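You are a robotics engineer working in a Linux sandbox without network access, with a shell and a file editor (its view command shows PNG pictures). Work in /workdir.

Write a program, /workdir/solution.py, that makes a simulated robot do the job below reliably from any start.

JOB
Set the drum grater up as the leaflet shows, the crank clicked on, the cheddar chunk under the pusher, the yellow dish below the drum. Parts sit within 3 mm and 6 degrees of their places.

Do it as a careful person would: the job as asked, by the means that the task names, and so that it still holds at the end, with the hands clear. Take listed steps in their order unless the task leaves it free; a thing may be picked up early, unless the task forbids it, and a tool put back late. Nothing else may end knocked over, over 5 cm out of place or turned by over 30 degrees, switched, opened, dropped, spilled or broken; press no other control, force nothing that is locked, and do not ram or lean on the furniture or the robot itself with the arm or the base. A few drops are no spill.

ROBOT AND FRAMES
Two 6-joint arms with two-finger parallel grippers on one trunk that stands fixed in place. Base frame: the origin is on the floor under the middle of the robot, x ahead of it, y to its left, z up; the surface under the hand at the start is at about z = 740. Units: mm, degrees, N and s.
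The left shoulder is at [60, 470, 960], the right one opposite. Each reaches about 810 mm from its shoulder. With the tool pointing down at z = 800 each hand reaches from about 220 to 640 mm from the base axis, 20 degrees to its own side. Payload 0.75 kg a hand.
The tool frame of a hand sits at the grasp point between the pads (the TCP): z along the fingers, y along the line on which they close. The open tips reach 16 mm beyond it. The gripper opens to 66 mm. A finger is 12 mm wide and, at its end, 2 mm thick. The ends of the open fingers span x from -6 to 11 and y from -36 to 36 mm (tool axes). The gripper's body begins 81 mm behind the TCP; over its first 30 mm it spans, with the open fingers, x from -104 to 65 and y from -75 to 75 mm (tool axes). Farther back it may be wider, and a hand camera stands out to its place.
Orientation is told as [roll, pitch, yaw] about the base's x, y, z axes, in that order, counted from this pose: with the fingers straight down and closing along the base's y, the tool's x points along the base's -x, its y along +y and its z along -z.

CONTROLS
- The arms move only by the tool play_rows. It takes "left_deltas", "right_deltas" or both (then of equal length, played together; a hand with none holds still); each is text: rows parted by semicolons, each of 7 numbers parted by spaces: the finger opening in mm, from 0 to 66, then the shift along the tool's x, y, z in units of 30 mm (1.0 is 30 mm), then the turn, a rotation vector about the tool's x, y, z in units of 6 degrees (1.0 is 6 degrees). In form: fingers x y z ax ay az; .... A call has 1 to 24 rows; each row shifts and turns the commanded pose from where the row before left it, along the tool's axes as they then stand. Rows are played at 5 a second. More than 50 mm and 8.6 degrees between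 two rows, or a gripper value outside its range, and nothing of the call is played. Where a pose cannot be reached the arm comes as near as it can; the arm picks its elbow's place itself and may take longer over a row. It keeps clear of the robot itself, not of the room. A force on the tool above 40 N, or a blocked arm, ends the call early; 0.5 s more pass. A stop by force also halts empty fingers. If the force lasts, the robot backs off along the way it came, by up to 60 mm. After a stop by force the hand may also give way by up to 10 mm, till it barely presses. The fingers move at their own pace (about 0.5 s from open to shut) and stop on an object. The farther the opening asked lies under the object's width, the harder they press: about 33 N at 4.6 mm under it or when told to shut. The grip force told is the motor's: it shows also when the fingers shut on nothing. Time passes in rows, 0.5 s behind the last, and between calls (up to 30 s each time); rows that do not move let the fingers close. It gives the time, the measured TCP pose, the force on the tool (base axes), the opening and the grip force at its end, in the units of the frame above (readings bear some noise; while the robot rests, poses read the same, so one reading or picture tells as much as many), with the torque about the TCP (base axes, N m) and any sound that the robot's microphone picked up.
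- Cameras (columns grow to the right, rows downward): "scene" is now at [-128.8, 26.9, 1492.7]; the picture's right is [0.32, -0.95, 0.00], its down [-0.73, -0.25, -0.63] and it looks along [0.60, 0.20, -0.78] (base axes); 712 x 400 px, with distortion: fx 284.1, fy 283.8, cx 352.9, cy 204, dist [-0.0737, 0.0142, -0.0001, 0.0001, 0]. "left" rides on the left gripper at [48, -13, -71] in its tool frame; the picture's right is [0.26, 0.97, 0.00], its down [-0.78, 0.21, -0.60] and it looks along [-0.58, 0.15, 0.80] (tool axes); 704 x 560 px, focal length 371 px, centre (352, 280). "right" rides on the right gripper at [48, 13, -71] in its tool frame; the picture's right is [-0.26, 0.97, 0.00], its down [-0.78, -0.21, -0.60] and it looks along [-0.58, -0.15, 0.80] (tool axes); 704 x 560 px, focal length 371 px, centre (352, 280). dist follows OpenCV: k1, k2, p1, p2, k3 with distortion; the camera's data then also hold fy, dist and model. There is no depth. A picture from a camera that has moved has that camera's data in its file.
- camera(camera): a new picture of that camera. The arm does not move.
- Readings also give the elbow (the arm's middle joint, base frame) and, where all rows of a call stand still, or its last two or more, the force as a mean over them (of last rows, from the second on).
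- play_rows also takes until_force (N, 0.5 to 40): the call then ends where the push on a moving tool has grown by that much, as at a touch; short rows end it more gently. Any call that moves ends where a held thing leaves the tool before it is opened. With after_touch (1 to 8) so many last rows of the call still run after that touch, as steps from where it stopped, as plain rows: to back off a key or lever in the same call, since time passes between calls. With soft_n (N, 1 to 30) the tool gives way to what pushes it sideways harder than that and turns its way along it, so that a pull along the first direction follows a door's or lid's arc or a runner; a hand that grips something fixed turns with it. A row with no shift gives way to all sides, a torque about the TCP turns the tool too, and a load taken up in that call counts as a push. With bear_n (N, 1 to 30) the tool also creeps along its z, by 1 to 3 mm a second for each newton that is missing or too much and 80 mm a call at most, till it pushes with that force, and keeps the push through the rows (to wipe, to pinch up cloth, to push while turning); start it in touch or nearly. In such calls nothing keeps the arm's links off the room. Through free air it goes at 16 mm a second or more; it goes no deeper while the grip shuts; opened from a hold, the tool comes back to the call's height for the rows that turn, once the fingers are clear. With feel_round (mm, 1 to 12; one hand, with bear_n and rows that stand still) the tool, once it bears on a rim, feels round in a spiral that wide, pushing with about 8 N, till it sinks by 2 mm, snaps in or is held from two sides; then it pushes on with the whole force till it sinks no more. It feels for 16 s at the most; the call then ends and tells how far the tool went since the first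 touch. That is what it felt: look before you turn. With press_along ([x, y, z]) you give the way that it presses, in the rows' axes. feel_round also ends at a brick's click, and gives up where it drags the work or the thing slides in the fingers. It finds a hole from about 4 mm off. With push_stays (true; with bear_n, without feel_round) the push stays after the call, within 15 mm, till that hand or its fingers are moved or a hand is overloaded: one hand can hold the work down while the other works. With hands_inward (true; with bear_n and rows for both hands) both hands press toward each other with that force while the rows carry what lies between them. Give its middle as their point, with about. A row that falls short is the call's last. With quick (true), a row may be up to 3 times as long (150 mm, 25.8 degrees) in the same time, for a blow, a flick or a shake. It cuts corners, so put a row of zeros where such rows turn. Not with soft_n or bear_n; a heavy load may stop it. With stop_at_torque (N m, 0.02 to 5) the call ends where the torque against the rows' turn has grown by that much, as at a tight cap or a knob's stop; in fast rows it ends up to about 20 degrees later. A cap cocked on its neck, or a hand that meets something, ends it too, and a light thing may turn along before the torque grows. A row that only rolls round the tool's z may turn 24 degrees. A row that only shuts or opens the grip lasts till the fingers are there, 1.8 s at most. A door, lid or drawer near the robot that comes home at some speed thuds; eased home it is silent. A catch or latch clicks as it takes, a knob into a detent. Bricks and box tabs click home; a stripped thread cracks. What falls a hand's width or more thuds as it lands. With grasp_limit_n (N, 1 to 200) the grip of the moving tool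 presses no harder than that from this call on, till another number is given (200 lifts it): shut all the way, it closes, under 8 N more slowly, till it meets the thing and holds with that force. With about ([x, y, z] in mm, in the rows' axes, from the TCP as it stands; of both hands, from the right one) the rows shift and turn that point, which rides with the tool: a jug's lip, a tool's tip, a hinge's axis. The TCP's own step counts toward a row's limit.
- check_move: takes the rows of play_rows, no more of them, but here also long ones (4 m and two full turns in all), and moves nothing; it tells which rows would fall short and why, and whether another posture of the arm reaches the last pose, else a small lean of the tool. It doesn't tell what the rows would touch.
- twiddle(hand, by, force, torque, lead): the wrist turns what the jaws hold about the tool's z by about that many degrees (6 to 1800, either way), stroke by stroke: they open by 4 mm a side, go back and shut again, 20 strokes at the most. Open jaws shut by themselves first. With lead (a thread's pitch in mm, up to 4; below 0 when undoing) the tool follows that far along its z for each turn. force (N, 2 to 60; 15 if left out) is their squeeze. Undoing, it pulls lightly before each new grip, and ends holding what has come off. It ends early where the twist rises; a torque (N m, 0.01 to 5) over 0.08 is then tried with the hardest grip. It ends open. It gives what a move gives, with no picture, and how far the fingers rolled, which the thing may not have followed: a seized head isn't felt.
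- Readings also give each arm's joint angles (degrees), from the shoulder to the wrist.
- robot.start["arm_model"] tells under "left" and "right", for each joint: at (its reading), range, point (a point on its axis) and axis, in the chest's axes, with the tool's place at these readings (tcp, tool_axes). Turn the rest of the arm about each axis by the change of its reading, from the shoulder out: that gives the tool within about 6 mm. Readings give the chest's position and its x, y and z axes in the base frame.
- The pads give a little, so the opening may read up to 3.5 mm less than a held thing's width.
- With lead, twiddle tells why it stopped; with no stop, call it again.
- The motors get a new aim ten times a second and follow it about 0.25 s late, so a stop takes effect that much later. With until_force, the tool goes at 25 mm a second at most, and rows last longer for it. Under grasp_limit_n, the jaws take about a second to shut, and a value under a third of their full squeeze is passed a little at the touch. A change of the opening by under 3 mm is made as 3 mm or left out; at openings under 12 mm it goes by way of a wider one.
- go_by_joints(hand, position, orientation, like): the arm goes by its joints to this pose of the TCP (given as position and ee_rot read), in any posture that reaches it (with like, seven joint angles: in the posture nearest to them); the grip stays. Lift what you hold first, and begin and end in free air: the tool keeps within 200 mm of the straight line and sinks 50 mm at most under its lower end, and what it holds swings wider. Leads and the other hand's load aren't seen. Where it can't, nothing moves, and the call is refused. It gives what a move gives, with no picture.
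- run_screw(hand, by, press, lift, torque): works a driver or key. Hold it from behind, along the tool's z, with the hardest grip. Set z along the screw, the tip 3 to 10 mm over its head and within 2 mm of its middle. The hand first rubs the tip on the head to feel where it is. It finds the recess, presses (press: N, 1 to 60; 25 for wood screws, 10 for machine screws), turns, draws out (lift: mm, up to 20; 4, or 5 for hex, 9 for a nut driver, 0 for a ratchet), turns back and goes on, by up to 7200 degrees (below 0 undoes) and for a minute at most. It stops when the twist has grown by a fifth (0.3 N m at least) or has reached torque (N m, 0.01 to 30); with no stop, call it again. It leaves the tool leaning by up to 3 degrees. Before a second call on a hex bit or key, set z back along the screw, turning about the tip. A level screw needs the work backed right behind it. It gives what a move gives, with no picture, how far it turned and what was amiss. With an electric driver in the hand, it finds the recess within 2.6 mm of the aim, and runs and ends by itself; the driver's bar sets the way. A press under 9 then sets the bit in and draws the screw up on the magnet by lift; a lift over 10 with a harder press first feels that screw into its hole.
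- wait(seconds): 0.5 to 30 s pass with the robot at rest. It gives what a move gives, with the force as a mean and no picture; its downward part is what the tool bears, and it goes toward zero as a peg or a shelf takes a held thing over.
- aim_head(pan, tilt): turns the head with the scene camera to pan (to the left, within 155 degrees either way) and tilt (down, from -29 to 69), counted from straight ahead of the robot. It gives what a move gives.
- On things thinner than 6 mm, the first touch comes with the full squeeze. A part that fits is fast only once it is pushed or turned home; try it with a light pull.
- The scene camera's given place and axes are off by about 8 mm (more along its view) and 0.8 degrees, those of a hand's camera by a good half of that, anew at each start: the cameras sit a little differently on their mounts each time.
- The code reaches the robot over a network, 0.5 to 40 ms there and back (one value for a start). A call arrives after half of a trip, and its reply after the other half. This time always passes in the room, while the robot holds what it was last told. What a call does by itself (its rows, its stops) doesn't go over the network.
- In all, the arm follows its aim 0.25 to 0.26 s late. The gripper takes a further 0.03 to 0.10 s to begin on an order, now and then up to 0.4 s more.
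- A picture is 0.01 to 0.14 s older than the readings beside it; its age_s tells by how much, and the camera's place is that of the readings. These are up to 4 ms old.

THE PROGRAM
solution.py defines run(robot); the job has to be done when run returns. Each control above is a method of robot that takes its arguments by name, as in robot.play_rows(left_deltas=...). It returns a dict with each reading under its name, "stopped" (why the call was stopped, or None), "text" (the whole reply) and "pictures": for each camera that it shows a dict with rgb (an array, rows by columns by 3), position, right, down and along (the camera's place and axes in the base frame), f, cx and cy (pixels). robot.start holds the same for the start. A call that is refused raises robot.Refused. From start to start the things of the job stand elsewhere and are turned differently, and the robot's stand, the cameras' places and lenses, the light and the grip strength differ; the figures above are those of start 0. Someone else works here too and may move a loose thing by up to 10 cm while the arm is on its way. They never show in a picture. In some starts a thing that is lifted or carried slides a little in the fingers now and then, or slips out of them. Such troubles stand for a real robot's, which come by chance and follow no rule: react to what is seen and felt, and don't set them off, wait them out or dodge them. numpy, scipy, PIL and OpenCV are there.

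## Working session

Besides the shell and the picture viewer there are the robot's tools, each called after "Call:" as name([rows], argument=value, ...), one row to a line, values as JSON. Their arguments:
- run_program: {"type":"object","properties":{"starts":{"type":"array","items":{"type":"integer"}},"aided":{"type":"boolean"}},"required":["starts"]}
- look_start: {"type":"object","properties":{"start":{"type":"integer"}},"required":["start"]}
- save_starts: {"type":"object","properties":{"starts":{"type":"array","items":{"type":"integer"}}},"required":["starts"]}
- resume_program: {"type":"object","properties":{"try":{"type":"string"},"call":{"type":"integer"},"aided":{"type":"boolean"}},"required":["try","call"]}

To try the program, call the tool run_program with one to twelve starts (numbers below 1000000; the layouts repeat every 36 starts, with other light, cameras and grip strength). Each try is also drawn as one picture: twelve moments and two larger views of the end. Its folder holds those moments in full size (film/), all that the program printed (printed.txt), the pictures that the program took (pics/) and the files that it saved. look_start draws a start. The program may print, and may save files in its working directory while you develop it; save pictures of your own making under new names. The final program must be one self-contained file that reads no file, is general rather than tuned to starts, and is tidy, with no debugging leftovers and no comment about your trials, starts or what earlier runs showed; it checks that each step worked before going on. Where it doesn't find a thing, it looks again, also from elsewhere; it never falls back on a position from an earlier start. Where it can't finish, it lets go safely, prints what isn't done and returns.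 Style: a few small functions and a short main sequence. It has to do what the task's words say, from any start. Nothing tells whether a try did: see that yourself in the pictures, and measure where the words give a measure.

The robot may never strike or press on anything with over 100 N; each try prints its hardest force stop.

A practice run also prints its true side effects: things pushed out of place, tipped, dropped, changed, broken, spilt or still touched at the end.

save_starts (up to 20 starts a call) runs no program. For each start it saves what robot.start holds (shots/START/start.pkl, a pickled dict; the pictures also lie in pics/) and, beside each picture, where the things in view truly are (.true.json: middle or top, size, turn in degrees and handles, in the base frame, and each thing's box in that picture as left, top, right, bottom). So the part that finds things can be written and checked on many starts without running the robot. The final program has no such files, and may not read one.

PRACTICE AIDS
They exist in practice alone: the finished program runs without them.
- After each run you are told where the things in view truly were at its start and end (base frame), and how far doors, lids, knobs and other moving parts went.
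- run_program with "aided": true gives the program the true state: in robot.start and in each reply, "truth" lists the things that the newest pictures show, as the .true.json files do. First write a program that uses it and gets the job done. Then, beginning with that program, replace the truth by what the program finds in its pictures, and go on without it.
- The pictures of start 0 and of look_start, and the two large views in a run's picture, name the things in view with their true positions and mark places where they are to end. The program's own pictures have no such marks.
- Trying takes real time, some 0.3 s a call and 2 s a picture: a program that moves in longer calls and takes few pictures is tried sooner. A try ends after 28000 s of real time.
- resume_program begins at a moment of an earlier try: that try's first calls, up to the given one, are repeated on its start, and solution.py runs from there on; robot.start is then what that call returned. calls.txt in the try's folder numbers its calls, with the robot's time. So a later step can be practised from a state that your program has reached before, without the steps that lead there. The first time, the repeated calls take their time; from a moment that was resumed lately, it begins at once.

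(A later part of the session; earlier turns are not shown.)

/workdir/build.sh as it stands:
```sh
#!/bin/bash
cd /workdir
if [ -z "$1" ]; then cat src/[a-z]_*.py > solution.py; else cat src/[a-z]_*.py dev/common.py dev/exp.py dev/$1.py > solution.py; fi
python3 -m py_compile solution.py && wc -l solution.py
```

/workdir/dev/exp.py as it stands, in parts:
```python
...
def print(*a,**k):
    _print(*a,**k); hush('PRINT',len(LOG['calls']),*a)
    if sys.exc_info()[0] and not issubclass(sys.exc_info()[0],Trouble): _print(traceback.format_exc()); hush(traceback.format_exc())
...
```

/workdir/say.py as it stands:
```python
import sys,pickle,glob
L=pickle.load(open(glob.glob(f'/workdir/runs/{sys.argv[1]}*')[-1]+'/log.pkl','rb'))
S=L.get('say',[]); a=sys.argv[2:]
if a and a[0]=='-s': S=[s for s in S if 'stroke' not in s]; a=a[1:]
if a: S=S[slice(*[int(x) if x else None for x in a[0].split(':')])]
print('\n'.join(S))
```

Call:
run_program(starts=[352,315,310,357], aided=true)

```text
start 352: the program ran to its end; ended at 1087 s after 527 calls; force stops 0; side effects: none; picture: runs/063_start352/film.png
truly, at the start (base frame, mm): grater base middle [583.0, 141.0, 760.0], turned 25.0 degrees; grater column middle [441.0, 415.0, 777.0], turned 146.0 degrees; grater housing middle [423.0, 312.0, 790.0], turned -76.0 degrees; shredding drum middle [536.0, 340.0, 795.0], turned -174.0 degrees; cheddar chunk middle [466.0, -108.0, 761.0], turned 40.0 degrees; feed chute middle [486.0, -18.0, 770.0], turned -40.0 degrees; food pusher middle [395.0, -20.0, 773.0], turned 52.0 degrees; yellow dish middle [376.0, 180.0, 761.0], turned -111.0 degrees; grater crank middle [577.0, -18.0, 752.0], turned 115.0 degrees; cinnamon tin middle [535.0, 470.0, 748.0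], turned 0.0 degrees; yellow mailer right inner wall middle [490.0, 577.0, 741.0], turned to 0.0 degrees (shut 90.0, open 0.0); yellow mailer right wall top middle [490.0, 609.0, 741.0], turned to 0.0 degrees (shut 90.0, open 0.0); leaflet middle [848.0, 179.0, 873.0], turned -93.0 degrees
truly, at the end (base frame, mm): grater base middle [527.0, 91.0, 760.0], turned -79.0 degrees; grater column middle [534.0, 52.0, 793.0], turned -80.0 degrees; grater housing middle [534.0, 52.0, 861.0], turned -80.0 degrees; shredding drum middle [534.0, 52.0, 865.0], turned 10.0 degrees; cheddar chunk middle [535.0, 51.0, 914.0], turned -80.0 degrees; feed chute middle [534.0, 52.0, 930.0], turned -80.0 degrees; food pusher middle [535.0, 53.0, 968.0], turned 100.0 degrees; yellow dish middle [518.0, 141.0, 777.0], turned 73.0 degrees; grater crank middle [546.0, -11.0, 831.0], turned 14.0 degrees; cinnamon tin middle [535.0, 470.0, 748.0], turned 0.0 degrees; yellow mailer right inner wall middle [490.0, 577.0, 741.0], turned to 0.0 degrees (shut 90.0, open 0.0); yellow mailer right wall top middle [490.0, 609.0, 741.0], turned to 0.0 degrees (shut 90.0, open 0.0); yellow mailer right front ear middle [408.0, 652.0, 741.0], turned to -0.0 degrees (shut 90.0, open 0.0); yellow mailer right outer wall middle [490.0, 642.0, 741.0], turned to -0.0 degrees (shut 90.0, open 0.0)
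truly, parts that move: yellow mailer right inner wall turns from 90 (shut) to 0 (open) degrees: 0 at the start, 0 to 0 on the way, 0 at the end; yellow mailer right wall top turns from 90 (shut) to 0 (open) degrees: 0 at the start, 0 to 0 on the way, 0 at the end; yellow mailer right front ear turns from 90 (shut) to 0 (open) degrees: -0 at the start, -0 to -0 on the way, -0 at the end; yellow mailer right outer wall turns from 90 (shut) to 0 (open) degrees: -0 at the start, -0 to -0 on the way, -0 at the end; yellow mailer right back ear turns from 90 (shut) to 0 (open) degrees: 0 at the start, 0 to 0 on the way, 0 at the end; yellow mailer right lid wing turns from 90 (shut) to 0 (open) degrees: 0 at the start, 0 to 0 on the way, 0 at the end; yellow mailer front wall turns from 90 (shut) to 0 (open) degrees: 0 at the start, 0 to 0 on the way, 0 at the end

start 315: the program ran to its end; ended at 1299 s after 571 calls; force stops 0; side effects: none; picture: runs/063_start315/film.png
truly, at the start (base frame, mm): grater base middle [535.0, 20.0, 760.0], turned -90.0 degrees; grater column middle [653.0, 2.0, 777.0], turned 145.0 degrees; grater housing middle [590.0, 255.0, 790.0], turned -62.0 degrees; shredding drum middle [407.0, 62.0, 795.0], turned 12.0 degrees; cheddar chunk middle [487.0, 279.0, 761.0], turned 48.0 degrees; feed chute middle [619.0, -191.0, 770.0], turned 23.0 degrees; food pusher middle [386.0, -17.0, 773.0], turned 178.0 degrees; yellow dish middle [339.0, 191.0, 761.0], turned -168.0 degrees; grater crank middle [424.0, -147.0, 752.0], turned 119.0 degrees; cinnamon tin middle [485.0, 370.0, 748.0], turned 0.0 degrees; yellow mailer right inner wall middle [440.0, 477.0, 741.0], turned to 0.0 degrees (shut 90.0, open 0.0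); yellow mailer right wall top middle [440.0, 509.0, 741.0], turned to 0.0 degrees (shut 90.0, open 0.0); yellow mailer right front ear middle [358.0, 552.0, 741.0], turned to -0.0 degrees (shut 90.0, open 0.0); yellow mailer right outer wall middle [440.0, 542.0, 741.0], turned to -0.0 degrees (shut 90.0, open 0.0)
truly, at the end (base frame, mm): grater base middle [535.0, 20.0, 760.0], turned -90.0 degrees; grater column middle [535.0, -20.0, 793.0], turned 90.0 degrees; grater housing middle [535.0, -20.0, 861.0], turned -90.0 degrees; shredding drum middle [535.0, -19.0, 865.0], turned 0.0 degrees; cheddar chunk middle [534.0, -20.0, 914.0], turned 90.0 degrees; feed chute middle [535.0, -20.0, 930.0], turned 90.0 degrees; food pusher middle [534.0, -20.0, 968.0], turned -90.0 degrees; yellow dish middle [536.0, 70.0, 777.0], turned -75.0 degrees; grater crank middle [533.0, -83.0, 831.0], turned 179.0 degrees; cinnamon tin middle [485.0, 370.0, 748.0], turned 0.0 degrees; yellow mailer right inner wall middle [440.0, 477.0, 741.0], turned to 0.0 degrees (shut 90.0, open 0.0); yellow mailer right wall top middle [440.0, 509.0, 741.0], turned to 0.0 degrees (shut 90.0, open 0.0); yellow mailer right outer wall middle [440.0, 542.0, 741.0], turned to -0.0 degrees (shut 90.0, open 0.0); yellow mailer right front ear middle [358.0, 552.0, 741.0], turned to -0.0 degrees (shut 90.0, open 0.0); yellow mailer right back ear middle [522.0, 552.0, 741.0], turned to 0.0 degrees (shut 90.0, open 0.0); yellow mailer right lid wing middle [606.0, 562.0, 741.0], turned to 0.0 degrees (shut 90.0, open 0.0)
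truly, parts that move: yellow mailer right inner wall turns from 90 (shut) to 0 (open) degrees: 0 at the start, 0 to 0 on the way, 0 at the end; yellow mailer right wall top turns from 90 (shut) to 0 (open) degrees: 0 at the start, 0 to 0 on the way, 0 at the end; yellow mailer right front ear turns from 90 (shut) to 0 (open) degrees: -0 at the start, -0 to -0 on the way, -0 at the end; yellow mailer right outer wall turns from 90 (shut) to 0 (open) degrees: -0 at the start, -0 to -0 on the way, -0 at the end; yellow mailer right back ear turns from 90 (shut) to 0 (open) degrees: 0 at the start, 0 to 0 on the way, 0 at the end; yellow mailer right lid wing turns from 90 (shut) to 0 (open) degrees: 0 at the start, 0 to 0 on the way, 0 at the end; yellow mailer front wall turns from 90 (shut) to 0 (open) degrees: 0 at the start, 0 to 0 on the way, 0 at the end
Looking again: cannot make out the drum.
Looking again: the drum does not sit right.
Looking again: the cheddar has turned in the fingers.

start 310: the program ran to its end; ended at 1363 s after 651 calls; force stops 0; side effects: none; picture: runs/063_start310/film.png
truly, at the start (base frame, mm): grater base middle [536.0, -3.0, 760.0], turned 97.0 degrees; grater column middle [430.0, -9.0, 777.0], turned -38.0 degrees; grater housing middle [580.0, 235.0, 790.0], turned 160.0 degrees; shredding drum middle [479.0, 201.0, 795.0], turned 174.0 degrees; cheddar chunk middle [345.0, 56.0, 761.0], turned 75.0 degrees; feed chute middle [448.0, -234.0, 770.0], turned -36.0 degrees; food pusher middle [348.0, -201.0, 773.0], turned 90.0 degrees; yellow dish middle [375.0, 223.0, 761.0], turned 166.0 degrees; grater crank middle [603.0, -217.0, 752.0], turned 72.0 degrees; cinnamon tin middle [485.0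, 320.0, 748.0], turned 0.0 degrees; yellow mailer right inner wall middle [440.0, 427.0, 741.0], turned to 0.0 degrees (shut 90.0, open 0.0); yellow mailer right wall top middle [440.0, 459.0, 741.0], turned to 0.0 degrees (shut 90.0, open 0.0)
truly, at the end (base frame, mm): grater base middle [536.0, -3.0, 760.0], turned 97.0 degrees; grater column middle [531.0, 37.0, 793.0], turned -83.0 degrees; grater housing middle [532.0, 38.0, 861.0], turned 97.0 degrees; shredding drum middle [532.0, 38.0, 865.0], turned 174.0 degrees; cheddar chunk middle [532.0, 38.0, 914.0], turned 97.0 degrees; feed chute middle [532.0, 38.0, 930.0], turned -82.0 degrees; food pusher middle [533.0, 38.0, 968.0], turned 98.0 degrees; yellow dish middle [542.0, -51.0, 777.0], turned 140.0 degrees; grater crank middle [524.0, 102.0, 831.0], turned 3.0 degrees; yellow mailer right inner wall middle [440.0, 427.0, 741.0], turned to 0.0 degrees (shut 90.0, open 0.0); cinnamon tin middle [485.0, 320.0, 748.0], turned 0.0 degrees; yellow mailer right wall top middle [440.0, 459.0, 741.0], turned to 0.0 degrees (shut 90.0, open 0.0); yellow mailer right outer wall middle [440.0, 492.0, 741.0], turned to -0.0 degrees (shut 90.0, open 0.0); yellow mailer right front ear middle [358.0, 502.0, 741.0], turned to -0.0 degrees (shut 90.0, open 0.0); yellow mailer right back ear middle [522.0, 502.0, 741.0], turned to 0.0 degrees (shut 90.0, open 0.0); yellow mailer front wall middle [357.0, 610.0, 741.0], turned to 0.0 degrees (shut 90.0, open 0.0)
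truly, parts that move: yellow mailer right inner wall turns from 90 (shut) to 0 (open) degrees: 0 at the start, 0 to 0 on the way, 0 at the end; yellow mailer right wall top turns from 90 (shut) to 0 (open) degrees: 0 at the start, 0 to 0 on the way, 0 at the end; yellow mailer right outer wall turns from 90 (shut) to 0 (open) degrees: -0 at the start, -0 to -0 on the way, -0 at the end; yellow mailer right front ear turns from 90 (shut) to 0 (open) degrees: -0 at the start, -0 to -0 on the way, -0 at the end; yellow mailer right back ear turns from 90 (shut) to 0 (open) degrees: 0 at the start, 0 to 0 on the way, 0 at the end; yellow mailer front wall turns from 90 (shut) to 0 (open) degrees: 0 at the start, 0 to 0 on the way, 0 at the end; yellow mailer right lid wing turns from 90 (shut) to 0 (open) degrees: 0 at the start, 0 to 0 on the way, 0 at the end
Looking again: the crank does not go in.

start 357: the program ran to its end; ended at 934 s after 460 calls; force stops 0; side effects: none; picture: runs/063_start357/film.png
truly, at the start (base frame, mm): grater base middle [584.0, -63.0, 760.0], turned -90.0 degrees; grater column middle [697.0, -160.0, 777.0], turned 125.0 degrees; grater housing middle [632.0, 132.0, 790.0], turned -44.0 degrees; shredding drum middle [423.0, 32.0, 795.0], turned -99.0 degrees; cheddar chunk middle [487.0, -142.0, 761.0], turned -151.0 degrees; feed chute middle [403.0, -134.0, 770.0], turned -154.0 degrees; food pusher middle [437.0, -231.0, 773.0], turned -72.0 degrees; yellow dish middle [426.0, 131.0, 761.0], turned -93.0 degrees; grater crank middle [561.0, -229.0, 752.0], turned 154.0 degrees
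truly, at the end (base frame, mm): grater base middle [536.0, 1.0, 760.0], turned -91.0 degrees; grater column middle [535.0, -40.0, 793.0], turned 90.0 degrees; grater housing middle [535.0, -39.0, 861.0], turned -90.0 degrees; shredding drum middle [535.0, -39.0, 865.0], turned 180.0 degrees; cheddar chunk middle [535.0, -40.0, 913.0], turned -89.0 degrees; feed chute middle [535.0, -39.0, 930.0], turned -89.0 degrees; food pusher middle [534.0, -39.0, 968.0], turned -89.0 degrees; yellow dish middle [536.0, 50.0, 777.0], turned 177.0 degrees; grater crank middle [535.0, -102.0, 831.0], turned 178.0 degrees; yellow mailer right inner wall middle [490.0, 427.0, 741.0], turned to 0.0 degrees (shut 90.0, open 0.0); yellow mailer right wall top middle [490.0, 459.0, 741.0], turned to 0.0 degrees (shut 90.0, open 0.0); yellow mailer right front ear middle [408.0, 502.0, 741.0], turned to -0.0 degrees (shut 90.0, open 0.0); cinnamon tin middle [535.0, 320.0, 748.0], turned 0.0 degrees; yellow mailer right outer wall middle [490.0, 492.0, 741.0], turned to -0.0 degrees (shut 90.0, open 0.0); yellow mailer right back ear middle [572.0, 502.0, 741.0], turned to 0.0 degrees (shut 90.0, open 0.0); yellow mailer front wall middle [407.0, 610.0, 741.0], turned to 0.0 degrees (shut 90.0, open 0.0)
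truly, parts that move: yellow mailer right inner wall turns from 90 (shut) to 0 (open) degrees: 0 at the start, 0 to 0 on the way, 0 at the end; yellow mailer right wall top turns from 90 (shut) to 0 (open) degrees: 0 at the start, 0 to 0 on the way, 0 at the end; yellow mailer right front ear turns from 90 (shut) to 0 (open) degrees: -0 at the start, -0 to -0 on the way, -0 at the end; yellow mailer right outer wall turns from 90 (shut) to 0 (open) degrees: -0 at the start, -0 to -0 on the way, -0 at the end; yellow mailer right back ear turns from 90 (shut) to 0 (open) degrees: 0 at the start, 0 to 0 on the way, 0 at the end; yellow mailer front wall turns from 90 (shut) to 0 (open) degrees: 0 at the start, 0 to 0 on the way, 0 at the end; yellow mailer right lid wing turns from 90 (shut) to 0 (open) degrees: 0 at the start, 0 to 0 on the way, 0 at the end
```

```bash
cd /workdir && ./build.sh && for r in $(ls runs | tail -4); do echo $r; python3 say.py $r | grep -i "turn housing\|turn drum\|PRINT\|TEXT stopped" | tr '\n' '|' | cut -c1-700; echo; done
```

```text
2445 solution.py
063_start310
  turn housing lead 18|  turn drum lead 14|  turn drum lead 26|  turn drum lead 100|PRINT 318 Looking again: the crank does not go in.|  turn drum lead 4|  turn drum lead 16|  turn drum lead 85|

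063_start315
  turn housing lead 20|  turn drum lead 5|  turn drum lead 10|PRINT 126 Looking again: cannot make out the drum.|  turn drum lead 9|  turn drum lead 18|PRINT 222 Looking again: the drum does not sit right.|  turn drum lead 71|[331] TEXT stopped in row 9 (right hand): the arm was blocked; the commanded pose is now the measured one heard: snap|stopped in row 9 (right hand): the arm was blocked; the commanded pose is now the measured one|PRINT 367 Looking again: the cheddar has turned in the fingers.|

063_start352
  turn housing lead 24|  turn drum lead 13|  turn drum lead 24|  turn drum lead 110|

063_start357
  turn housing lead 12|  turn housing lead 25|  turn drum lead 7|  turn drum lead 20|  turn drum lead 98|
```

```bash
cd /workdir && python3 - <<'E'
import glob,pickle,re
for f in sorted(glob.glob('runs/0[45]*/log.pkl'))[-22:]:
    try: s=pickle.load(open(f,'rb')).get('say',[])
    except Exception as e: continue
    print(f.split('/')[1], ' '.join(re.sub(r'\s*turn (\w)\w+ lead ',r'\1',l) for l in s if ' lead ' in l and 'crank' not in l))
E
python3 say.py 063_start315 | sed -n 1,200p | cut -c1-170 | awk '/turn drum lead 5/{p=1} p' | head -90
```

```text
041_start169 h28 d7 d12 d22 d73
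047_start169 
048_start173 h47 d15 d74 d5 d5 d14 d81
048_start174 h31 d9 d20 d97
048_start175 h31 d11 d14 d23 d92 d82
048_start176 h33 d11 d18 d63 d95
048_start178 h22 d12 d28 d85 d79
048_start181 h49 d10 d18 d93
049_start176 d89
050_start184 h30 d16 d90
050_start188 h30 d14 d27 d96 d101
050_start192 h25 d8 d18 d91
050_start195 h33 d14 d22 d98 d71
050_start197 h30 d15 d68
050_start212 h32 d10 d15 d85
053_start222 h20 d16 d98
056_start315 h44
059_start332 h34 d17 d86
  turn drum lead 5
  turn drum lead 10
PRINT 126 Looking again: cannot make out the drum.
parts {'base': ('roo', 533, 20, 740), 'housing': ('col', 534, -21, 811), 'dish': ('roo', 335, 190, 740), 'drum': ('roo', 438, 148, 740), 'crank': ('roo', 418, -189, 752),
[151 t=385] == survey
  turn drum lead 9
  turn drum lead 18
plan drum left 117 tilt 44 53 w 55.6 sk 0 at 0.7 2.7 37.1 to [367.  83. 768.]
 [166] hold drum True 54.3 q0.83 -0.0 -0.0 -0.1 -0.0 -0.5 -0.0
 [169] hold drum True 54.3 q0.83 -0.1 -0.0 -0.1 -0.1 -0.5 0.1
[174 t=438] == down
plan drum left 1 tilt 47 44 w 55.6 sk 0 at 0.0 9.2 -0.9 to [533.  33. 866.]
 [186] hold drum True 54.7 q0.64 -0.8 0.1 -0.0 -0.2 0.8 -0.1
 [189] hold drum True 54.7 q0.83 -1.0 0.1 0.1 -0.3 1.0 -0.1
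[189 t=467] == fetched drum
 [193] lined 0.6 -0.7 -82.1 0.5 0.3 0.4 sd 0.4 0.3 0.3 0.4 0.4 1.0
  [197] stroke 73.8 F0: -0.6 -1.4 -75.2 0.1 0.1 -0.5 | 4.5 -2.1 -3.1
  [198] stroke 70.2 F0: -0.5 0.6 -71.6 0.3 -0.0 -0.4 | -7.1 2.2 -2.1
  [199] stroke 66.6 F0: 0.9 0.1 -67.2 0.2 0.1 -0.5 | 3.4 -2.1 -2.1
  [200] stroke 62.2 F0: 0.2 0.5 -62.7 0.2 0.0 -0.5 | 0.8 -0.4 -1.3
  [201] stroke 57.7 F0: 0.6 -0.5 -58.6 0.1 0.0 -0.4 | 7.6 -2.7 -2.4
  [202] stroke 53.6 F0: 0.4 -0.2 -54.8 0.3 0.2 -0.5 | -2.5 0.5 -1.4
  [203] stroke 49.8 F0: 0.1 -0.8 -51.0 0.1 0.0 -0.5 | -0.6 -0.9 -1.0
  [204] stroke 46.0 F0: -0.8 0.4 -47.9 0.2 -0.3 -0.5 | -8.2 3.8 -2.4
  [205] stroke 42.9 F0: 0.7 -0.1 -44.9 0.1 0.0 -0.6 | -3.4 1.7 -1.0
  [206] stroke 39.9 F0: 0.1 -0.1 -41.3 0.0 0.0 -0.6 | 3.0 -1.7 -1.3
  [207] stroke 36.3 F0: 1.5 -0.1 -36.7 0.1 0.0 -0.4 | 7.9 -4.7 -2.5
  [208] stroke 31.7 F0: -0.0 -0.1 -34.0 -0.1 -0.1 -0.5 | -5.1 1.9 -2.0
  [209] stroke 29.0 F2.5: -2.1 0.5 -26.3 -0.1 -0.4 -0.4 | 4.0 -1.7 -0.4
  [210] stroke 21.3 F0: 0.1 0.6 -22.7 -0.1 0.2 -0.4 | -4.0 1.0 -1.4
  [211] stroke 17.7 F0: -0.8 0.6 -18.9 0.1 -0.0 -0.3 | -6.3 2.5 -0.7
  [212] stroke 13.9 F0: 0.3 0.6 -16.2 0.0 0.1 -0.4 | -0.4 0.6 -1.3
  [213] stroke 11.2 F2.5: -3.2 4.2 -6.9 -0.4 -0.2 0.1 | 8.5 -4.1 -0.5
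  [214] stroke 1.9 F0: -0.5 3.5 -3.3 -0.0 -0.0 -0.2 | -1.2 1.8 -0.8
  [215] stroke -1.0 F0: 0.1 4.4 -1.2 0.1 -0.1 -0.2 | -5.9 3.7 -0.8
 [216] hold drum True 54.7 q0.72 -1.5 -0.1 0.5 -0.5 4.2 -0.1
PRINT 222 Looking again: the drum does not sit right.
parts {'base': ('roo', 533, 20, 740), 'housing': ('col', 534, -21, 811), 'dish': ('roo', 337, 190, 740), 'drum': ('hou', 533, 35, 865), 'crank': ('roo', 418, -189, 752), 
[247 t=607] == survey
  turn drum lead 71
plan crank right 66 tilt 4 4 w 18.9 sk 0 at 3.0 15.0 9.4 to [323. -97. 752.]
 [261] hold crank True 17.9 q0.90 -1.5 -0.1 -0.5 -0.6 -0.9 -0.6
 [263] hold crank True 17.9 q0.99 -1.4 -0.2 -0.8 -0.6 -0.6 -0.6
[268 t=647] == down
plan crank right 274 tilt 56 29 w 22.0 sk 0 at 68.2 7.1 40.3 to [ 337. -123.  740.]
 [280] hold crank True 20.5 q0.97 1.1 -0.2 -1.1 -0.6 0.6 0.0
 [283] hold crank True 20.5 q0.92 1.2 -0.2 -1.2 -0.7 0.8 0.0
[288 t=680] == down
plan crank right 3 tilt 29 60 w 24.2 sk 0 at -6.6 -0.0 17.4 to [534. -61. 865.]
 [297] hold crank True 23.2 q0.91 1.2 -0.2 -0.0 0.0 -1.3 0.5
 [299] hold crank True 23.2 q0.92 1.1 -0.1 -0.1 -0.3 -1.3 0.6
[299 t=699] == fetched crank
 [303] lined 0.7 -3.4 19.3 -0.8 -0.8 -1.0 sd 0.4 0.4 0.3 0.5 0.3 1.6
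guide drum left 0 tilt 29 sk 0
  [320] stroke 11.5 F0: -0.4 1.4 12.0 -0.0 -0.2 0.0 | 0.7 -0.6 -1.4
  [321] stroke 7.0 F0: -0.6 0.8 8.9 0.1 0.2 0.0 | 2.2 0.2 -1.1
  [322] stroke 3.9 F0: -0.1 0.8 5.8 0.1 0.2 0.0 | 10.6 4.4 -2.3
  [323] stroke 0.8 F0: -0.5 0.9 2.7 0.1 -0.0 -0.2 | -3.1 -2.0 -1.2
  [324] stroke -1.0 F0: -0.5 0.9 2.6 -0.0 -0.1 0.0 | 5.9 2.0 -2.2
  [325] stroke -1.0 F2.5: -0.2 0.8 3.2 0.3 -0.1 0.6 | 0.6 -1.3 -1.8
  [326] stroke -1.0 F5: 0.1 0.7 2.2 0.0 0.5 -0.2 | 3.5 -1.5 -2.1
 [327] hold crank True 23.2 q0.91 1.1 -0.2 0.0 -1.0 -0.5 0.1
[331] TEXT stopped in row 9 (right hand): the arm was blocked; the commanded pose is now the measured one heard: snap|stopped in row 9 (right hand): the arm was blocked; 
  turn crank lead 1294
hangs -2.4
[338 t=775] == crank
plan cheddar left 1 tilt 44 45 w 30 sk 0 at 7.1 0.0 35.8 to [533. -19. 894.]
 [349] hold cheddar True 29.6 q0.72 -0.7 0.3 0.7 0.4 -1.3 -0.4
 [351] hold cheddar True 29.6 q0.79 -0.1 -0.3 -0.7 0.0 -0.4 -0.3
[351 t=804] == fetched cheddar
 [355] lined 2.3 -2.8 26.0 -0.8 0.7 0.7 sd 0.3 0.6 0.2 0.7 0.3 0.4
  [360] stroke 5.4 F0: 0.1 1.3 11.2 -0.5 0.2 -0.4 | -9.4 5.9 -2.2
  [361] stroke 6.2 F2.5: -1.1 3.2 7.1 -0.2 -0.2 -0.6 | -11.8 6.9 -2.1
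  [362] stroke 2.1 F0: -2.3 2.2 8.8 -0.4 0.2 -0.4 | 5.4 -2.3 0.4
  [363] stroke 3.8 F2.5: 1.0 0.4 6.2 -0.2 -0.2 -0.2 | -1.3 0.4 -0.7
  [364] stroke 1.2 F2.5: -0.6 1.9 3.7 -0.2 -0.3 -0.5 | -11.8 7.9 -3.4
  [365] stroke -1.0 F2.5: -1.9 2.2 1.3 -0.4 0.0 -0.5 | 2.0 -0.9 -1.0
 [366] hold cheddar False 29.6 q0.71 3.3 -0.5 -2.3 0.2 -39.3 -0.4
PRINT 367 Looking again: the cheddar has turned in the fingers.
 [368] hold cheddar True 29.6 q0.70 3.2 -0.6 -0.8 -0.1 -38.5 -0.6
plan cheddar left 154 tilt 45 6 w 30 sk 0 at 7.1 0.5 26.9 to [526. 171. 758.]
 [372] hold cheddar True 29.6 q0.81 3.4 -0.5 -1.0 -0.2 -41.1 -0.1
[377 t=868] == down
  turn crank lead 2721
parts {'base': ('roo', 533, 20, 740), 'housing': ('col', 533, -20, 811), 'dish': ('roo', 337, 190, 740), 'drum': ('hou', 532, 35, 866), 'crank': ('dru', 533, -61, 866), '
[401 t=940] == survey
plan cheddar left 1 tilt 15 74 w 30 sk 0 at 6.0 -0.0 37.7 to [533. -20. 894.]
 [411] hold cheddar True 29.6 q0.82 -0.3 -0.2 0.4 -0.7 1.9 0.3
 [414] hold cheddar True 29.6 q0.94 -0.7 -0.3 0.4 -0.9 0.7 0.5
[414 t=983] == fetched cheddar
```

```bash
cd /workdir && python3 say.py 063_start310 | cut -c1-150 | awk '/turn drum lead 14/{p=1} p' | grep -v "stroke.*F[25]" | head -120
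```

```text
  turn drum lead 14
  turn drum lead 26
plan drum left 67 tilt 44 46 w 55.6 sk 0 at 6.8 1.8 52.8 to [411. -68. 768.]
 [107] hold drum True 54.7 q0.86 -0.6 0.0 -0.1 -0.1 -0.2 -0.1
 [110] hold drum True 54.7 q0.85 -0.9 0.0 -0.1 -0.1 -0.7 -0.1
[115 t=266] == down
plan drum right 1 tilt 2 59 w 55.6 sk 0 at 8.7 5.0 7.0 to [542. -20. 866.]
 [127] hold drum True 54.4 q0.75 -0.8 -0.2 -0.7 0.0 0.0 -0.0
 [130] hold drum True 54.4 q0.75 -0.8 -0.2 -0.9 0.0 0.3 -0.1
[130 t=296] == fetched drum
 [134] lined 0.9 -1.6 -82.1 -0.1 -0.0 -0.0 sd 0.5 0.4 0.3 0.3 0.3 1.1
  [139] stroke 73.1 F0: 0.8 -0.3 -74.4 0.2 -0.1 0.2 | 0.6 0.2 -3.1
  [140] stroke 69.4 F0: 1.2 -0.3 -70.7 0.2 -0.4 0.2 | 0.2 -1.0 -2.0
  [141] stroke 65.7 F0: 0.7 0.1 -67.7 0.3 -0.2 0.2 | -1.7 -4.0 -2.2
  [143] stroke 54.6 F0: 0.4 0.1 -55.5 0.2 -0.3 0.3 | -3.2 -3.4 -1.0
  [144] stroke 50.5 F0: 0.0 0.2 -50.8 0.3 -0.4 0.2 | 1.7 3.0 -1.9
  [145] stroke 45.8 F0: -0.2 0.3 -46.8 0.1 -0.5 0.4 | -0.6 -1.4 -2.5
  [146] stroke 41.8 F0: -0.3 0.2 -42.1 0.1 -0.3 0.2 | -1.4 -2.0 -1.4
  [147] stroke 37.1 F0: -0.3 0.3 -38.2 0.1 -0.3 0.5 | -3.8 -4.7 -2.4
  [148] stroke 33.2 F0: 0.3 -0.0 -33.2 0.1 -0.4 0.3 | -0.7 0.7 -2.1
  [149] stroke 28.2 F0: -0.6 1.6 -28.0 0.2 -0.4 0.1 | 0.2 -0.4 -1.3
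  [150] stroke 23.0 F0: -0.2 -0.1 -22.4 0.1 -0.3 0.1 | -1.1 -1.0 -1.3
  [151] stroke 17.4 F0: -0.0 0.1 -18.1 0.2 -0.3 0.4 | -3.4 -5.3 -1.6
  [152] stroke 13.1 F0: -0.1 0.0 -12.8 0.1 -0.1 0.2 | -1.6 -1.4 -1.3
  [153] stroke 7.8 F0: -1.0 0.2 -6.1 0.0 -0.1 0.3 | 4.8 7.6 -2.9
  [154] stroke 1.1 F0: -0.5 0.7 -1.6 0.1 -0.3 0.3 | -0.8 -1.4 -1.9
  [155] stroke -1.0 F0: -1.3 0.6 -0.0 0.3 -0.5 0.3 | -4.5 -7.3 -0.8
 [156] hold drum True 54.4 q0.77 -1.6 -0.3 -0.2 0.2 1.0 -0.0
 [160] seated drum 0.1 0.0 0.2 0.1 -0.1 -0.1
[160 t=348] == drum
  turn drum lead 100
plan crank right 9 tilt 12 12 w 18.9 sk 0 at 0.3 15.4 9.4 to [321. -42. 752.]
 [174] hold crank True 18.0 q0.93 0.6 -0.2 0.4 -0.2 -0.2 -0.5
 [176] hold crank True 18.0 q1.00 0.3 -0.4 0.6 -0.3 -0.5 -0.5
[181 t=393] == down
plan crank right 40 tilt 41 45 w 22.0 sk 0 at 68.2 4.2 42.5 to [379. -13. 740.]
 [192] hold crank True 20.5 q0.95 -0.5 -0.1 -1.6 -0.2 -0.5 0.2
 [195] hold crank True 20.5 q0.86 -0.4 -0.0 -1.9 -0.3 -1.1 0.2
[200 t=428] == down
plan crank left 3 tilt 15 75 w 24.2 sk 0 at 0.8 0.0 20.5 to [531.  76. 865.]
 [213] hold crank True 22.7 q0.91 -0.6 0.0 0.1 -0.2 0.1 0.0
 [217] hold crank True 22.7 q0.92 -0.5 -0.1 -0.4 -0.0 3.3 0.0
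[217 t=465] == fetched crank
 [221] lined -0.2 1.7 21.4 0.1 0.1 -0.1 sd 0.3 0.3 0.2 0.4 0.2 1.4
guide drum right 0 tilt 34 sk 0
  [237] stroke 11.8 F0: -2.0 -3.6 14.9 -0.7 0.2 -0.3 | 2.9 -0.7 -1.5
 [240] hold crank True 22.7 q0.91 -0.4 -0.1 -0.7 -0.1 3.4 0.0
 [241] DRAWN OUT crank
  [247] stroke 11.6 F0: 1.2 0.2 14.3 -0.2 -0.2 -0.0 | -4.7 1.7 -0.5
  [249] stroke 4.0 F0: -0.1 1.3 9.0 -0.4 -0.1 0.5 | -4.2 2.8 1.0
 [253] hold crank True 22.7 q0.85 -0.5 -0.1 -0.6 -0.2 3.4 0.1
 [254] DRAWN OUT crank
  [259] stroke 12.2 F0: 1.0 -0.0 13.6 -0.4 -0.2 -0.1 | 3.6 -0.8 -2.3
  [260] stroke 8.6 F0: 1.8 -0.9 11.8 -0.6 -0.2 -0.1 | -2.6 1.4 -1.3
 [263] hold crank True 22.7 q0.95 -0.4 -0.1 -0.7 -0.2 3.5 0.1
 [264] DRAWN OUT crank
  [268] stroke 12.3 F0: 1.5 -0.6 13.6 -0.3 -0.2 -0.0 | -1.7 1.4 -1.9
  [269] stroke 8.6 F0: 1.4 -0.2 12.6 -0.7 -0.2 0.1 | -4.1 2.8 -1.7
 [272] hold crank True 22.7 q0.94 -0.4 -0.1 -0.8 -0.4 3.6 -0.2
 [273] DRAWN OUT crank
  [280] stroke 11.1 F0: 0.9 -0.2 12.6 0.2 -0.2 -0.1 | -5.3 2.1 -1.0
  [281] stroke 7.6 F0: 1.2 -0.3 12.5 -0.2 -0.2 -0.1 | -5.6 4.9 -0.3
 [284] hold crank True 22.7 q0.95 -0.5 -0.1 -0.7 -0.5 3.5 -0.2
 [285] DRAWN OUT crank
  [291] stroke 11.6 F0: 1.2 0.2 13.5 0.0 -0.0 0.2 | -2.6 2.5 -0.9
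  [292] stroke 8.5 F0: 1.5 -0.8 12.2 -0.4 -0.3 0.1 | -4.4 3.0 0.2
 [295] hold crank True 22.7 q0.93 -0.4 -0.1 -0.8 -0.5 3.6 -0.2
 [296] DRAWN OUT crank
  [303] stroke 12.2 F0: -0.1 0.9 14.4 -0.0 -0.1 0.1 | -4.3 1.1 -1.7
 [307] hold crank True 22.7 q0.94 -0.4 -0.2 -0.8 -0.6 3.6 -0.2
 [308] DRAWN OUT crank
  [313] stroke 11.3 F0: 0.4 -0.0 12.6 0.0 0.1 0.1 | -1.9 1.5 -1.0
  [314] stroke 7.6 F0: 0.7 -0.3 11.9 -0.3 -0.2 0.2 | 2.8 0.1 -1.4
 [317] hold crank True 22.7 q0.95 -0.5 -0.1 -0.7 -0.6 3.5 -0.2
 [318] DRAWN OUT crank
PRINT 318 Looking again: the crank does not go in.
 [319] hold drum True 54.7 q0.81 -0.2 0.0 0.4 0.1 2.0 0.2
 [321] DRAWN OUT drum
plan drum right 21 tilt 35 35 w 55.6 sk 0 at 5.4 9.4 3.7 to [ 508. -204.  768.]
 [323] hold drum True 54.7 q0.82 0.4 0.0 -0.5 0.2 1.2 0.2
[328 t=693] == down
 [330] hold crank True 22.7 q0.93 -0.5 -0.1 -0.8 -0.7 3.6 -0.2
plan crank left 44 tilt 72 18 w 24.2 sk 0 at 0.1 0.2 19.7 to [559. 256. 740.]
 [333] hold crank True 22.7 q0.87 -2.3 -0.1 0.1 -0.3 5.6 0.1
[338 t=714] == down
parts {'base': ('roo', 540, -6, 740), 'housing': ('col', 536, 33, 811), 'dish': ('roo', 379, 221, 740), 'drum': ('roo', 510, -202, 768), 'crank': ('ro
[362 t=786] == survey
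  turn drum lead 4
  turn drum lead 16
plan drum right 1 tilt 16 44 w 55.6 sk 0 at 7.1 7.1 7.0 to [542. -20. 866.]
 [377] hold drum True 54.4 q0.75 -0.2 0.1 -1.6 0.0 0.2 -0.8
 [379] hold drum True 54.4 q0.76 -0.0 0.0 -2.0 0.0 0.1 -1.1
[379 t=820] == fetched drum
 [385] lined -2.1 1.3 -83.3 0.2 0.3 0.4 sd 0.4 0.4 0.3 0.3 0.3 1.1
  [388] stroke 73.3 F0: 0.6 -1.3 -75.9 0.1 -0.4 0.3 | -3.7 -5.2 -2.7
  [390] stroke 62.0 F0: 0.7 0.5 -61.7 0.1 -0.0 0.2 | 1.0 0.6 -0.5
  [391] stroke 56.7 F0: -0.2 -0.3 -56.8 0.1 -0.0 0.2 | 1.3 2.2 -1.1
  [392] stroke 51.8 F0: 0.9 -0.3 -52.3 -0.0 -0.0 0.2 | -3.2 -2.9 -1.5
  [393] stroke 47.3 F0: 0.2 0.7 -48.3 0.2 -0.2 0.3 | -0.5 -0.2 -1.3
  [394] stroke 43.3 F0: -0.3 0.3 -44.6 0.2 -0.2 0.1 | 4.2 4.3 -1.3
  [395] stroke 39.6 F0: -1.3 0.3 -39.6 0.3 -0.0 -0.0 | 6.7 7.6 -1.4
  [396] stroke 34.6 F0: 0.3 -0.3 -35.5 0.2 -0.3 0.5 | -4.7 -5.6 -2.9
  [397] stroke 30.5 F0: -1.1 0.9 -29.9 0.2 -0.1 0.0 | 2.6 1.9 -1.5
  [398] stroke 24.9 F0: 0.3 -0.7 -25.7 -0.0 -0.3 0.3 | -3.6 -5.3 -3.6
  [399] stroke 20.7 F0: -0.2 -0.5 -20.3 0.2 -0.1 0.3 | -1.0 -1.1 -2.3
  [400] stroke 15.3 F0: -0.2 0.1 -14.8 0.1 -0.1 0.2 | -2.1 -2.0 -2.0
  [401] stroke 9.8 F0: -0.3 -0.1 -9.6 -0.0 -0.1 0.3 | -6.2 -8.1 -1.7
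  [402] stroke 4.6 F0: -0.8 0.4 -3.7 -0.0 -0.2 0.1 | 2.3 4.0 -1.2
  [403] stroke -1.0 F0: -0.6 -0.4 -0.5 0.1 -0.5 0.1 | -4.8 -6.9 -1.8
 [404] hold drum True 54.4 q0.76 -1.3 -0.2 -0.9 -0.5 1.3 -1.1
 [408] seated drum -0.2 -0.1 -0.9 0.0 -0.1 0.1
[408 t=871] == drum
  turn drum lead 85
plan crank left 3 tilt 44 45 w 24.2 sk 0 at -7.8 -0.0 15.5 to [532.  75. 865.]
 [420] hold crank True 23.0 q0.88 0.2 -0.0 0.5 0.7 0.3 -0.4
 [423] hold crank True 23.0 q0.96 0.1 -0.1 0.6 0.9 -1.0 -0.3
[423 t=902] == fetched crank
 [427] lined -1.3 2.0 23.2 0.0 -0.3 0.8 sd 0.3 0.4 0.3 0.5 0.3 1.6
guide drum right 0 tilt 35 sk 0
  [441] stroke 12.1 F0: -0.4 -1.2 12.4 -0.1 -0.1 -0.2 | -1.6 1.9 0.4
```

```bash
cd /workdir && ./build.sh && python3 lint.py && grep -c "DEV\|pickle\|truth" solution.py; cp solution.py old/solution_final_d.py && rm -rf old/src_final_d && cp -r src old/src_final_d && diff old/solution_final_c.py solution.py
```

```text
2445 solution.py
long route 30
unused run 2440
lines 2446 >120: 0 >128: []
comments: [" mean and spread of a picture's tones, counted from those of the table", 'p < self.seat.depth - 2 and attempt:  # on the square shaft, but askew']
0
762a763
>         """Whether a part is in its seat; the crank, once clicked on, locks itself and the drum in theirs."""
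766,767c767,770
<         offset = (self.pose(name, seat.host) - seat.pose)[:3, 3]
<         return name == "crank" or (offset @ seat.out < seat.slack[0] and norm(offset) < seat.slack[1])
---
>         offset, locked = (self.pose(name, seat.host) - seat.pose)[:3, 3], "crank" in self.borne_by(name)
>         if locked and name in ("drum", "crank"):
>             return True
>         return offset @ seat.out < seat.slack[0] and norm(offset) < seat.slack[1]
1347,1348c1350,1351
< def viewpoint(world, side, points, distance, unlike=(), sweep=()):
<     """A posture from which a hand's camera sees most of the points, across the lines of sight given in unlike."""
---
> def viewpoint(world, side, points, distance, floor, unlike, sweep):
>     """A posture above the floor from which a hand's camera sees most points, across the lines of sight in unlike."""
1357c1360,1362
<     order = order[Obstacles(world, (), other(side), sweep).clearance(world.balls(side, q[order]), BALL_ROOM) > 12][:40]
---
>     balls = world.balls(side, q[order])
>     room = Obstacles(world, (), other(side), sweep).clearance(balls, BALL_ROOM)
>     order = order[np.minimum(room, (balls[..., 2] - BALL_ROOM).min(-1) - floor) > 12][:40]
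1721,1723c1726,1729
< def go_and_see(rig, side, points, unlike, sweep):
<     """Takes a free hand to a viewpoint that it can get to."""
<     rig.arms[side].opening = OPEN
---
> def go_and_see(rig, side, points, names, unlike, sweep):
>     """Takes a free hand to a viewpoint; it stays higher than a loose part that it looks for, which may have moved."""
>     world, rig.arms[side].opening = rig.world, OPEN
>     floor = max((world.points(name, 200)[:, 2].max() for name in names if name in world.loose), default=0)
1726c1732
<             return rig.travel(side, viewpoint(rig.world, side, points, distance, unlike, sweep))
---
>             return rig.travel(side, viewpoint(world, side, points, distance, floor, unlike, sweep))
1734c1740
<         go_and_see(rig, side, points, unlike, sweep)
---
>         go_and_see(rig, side, points, names, unlike, sweep)
```

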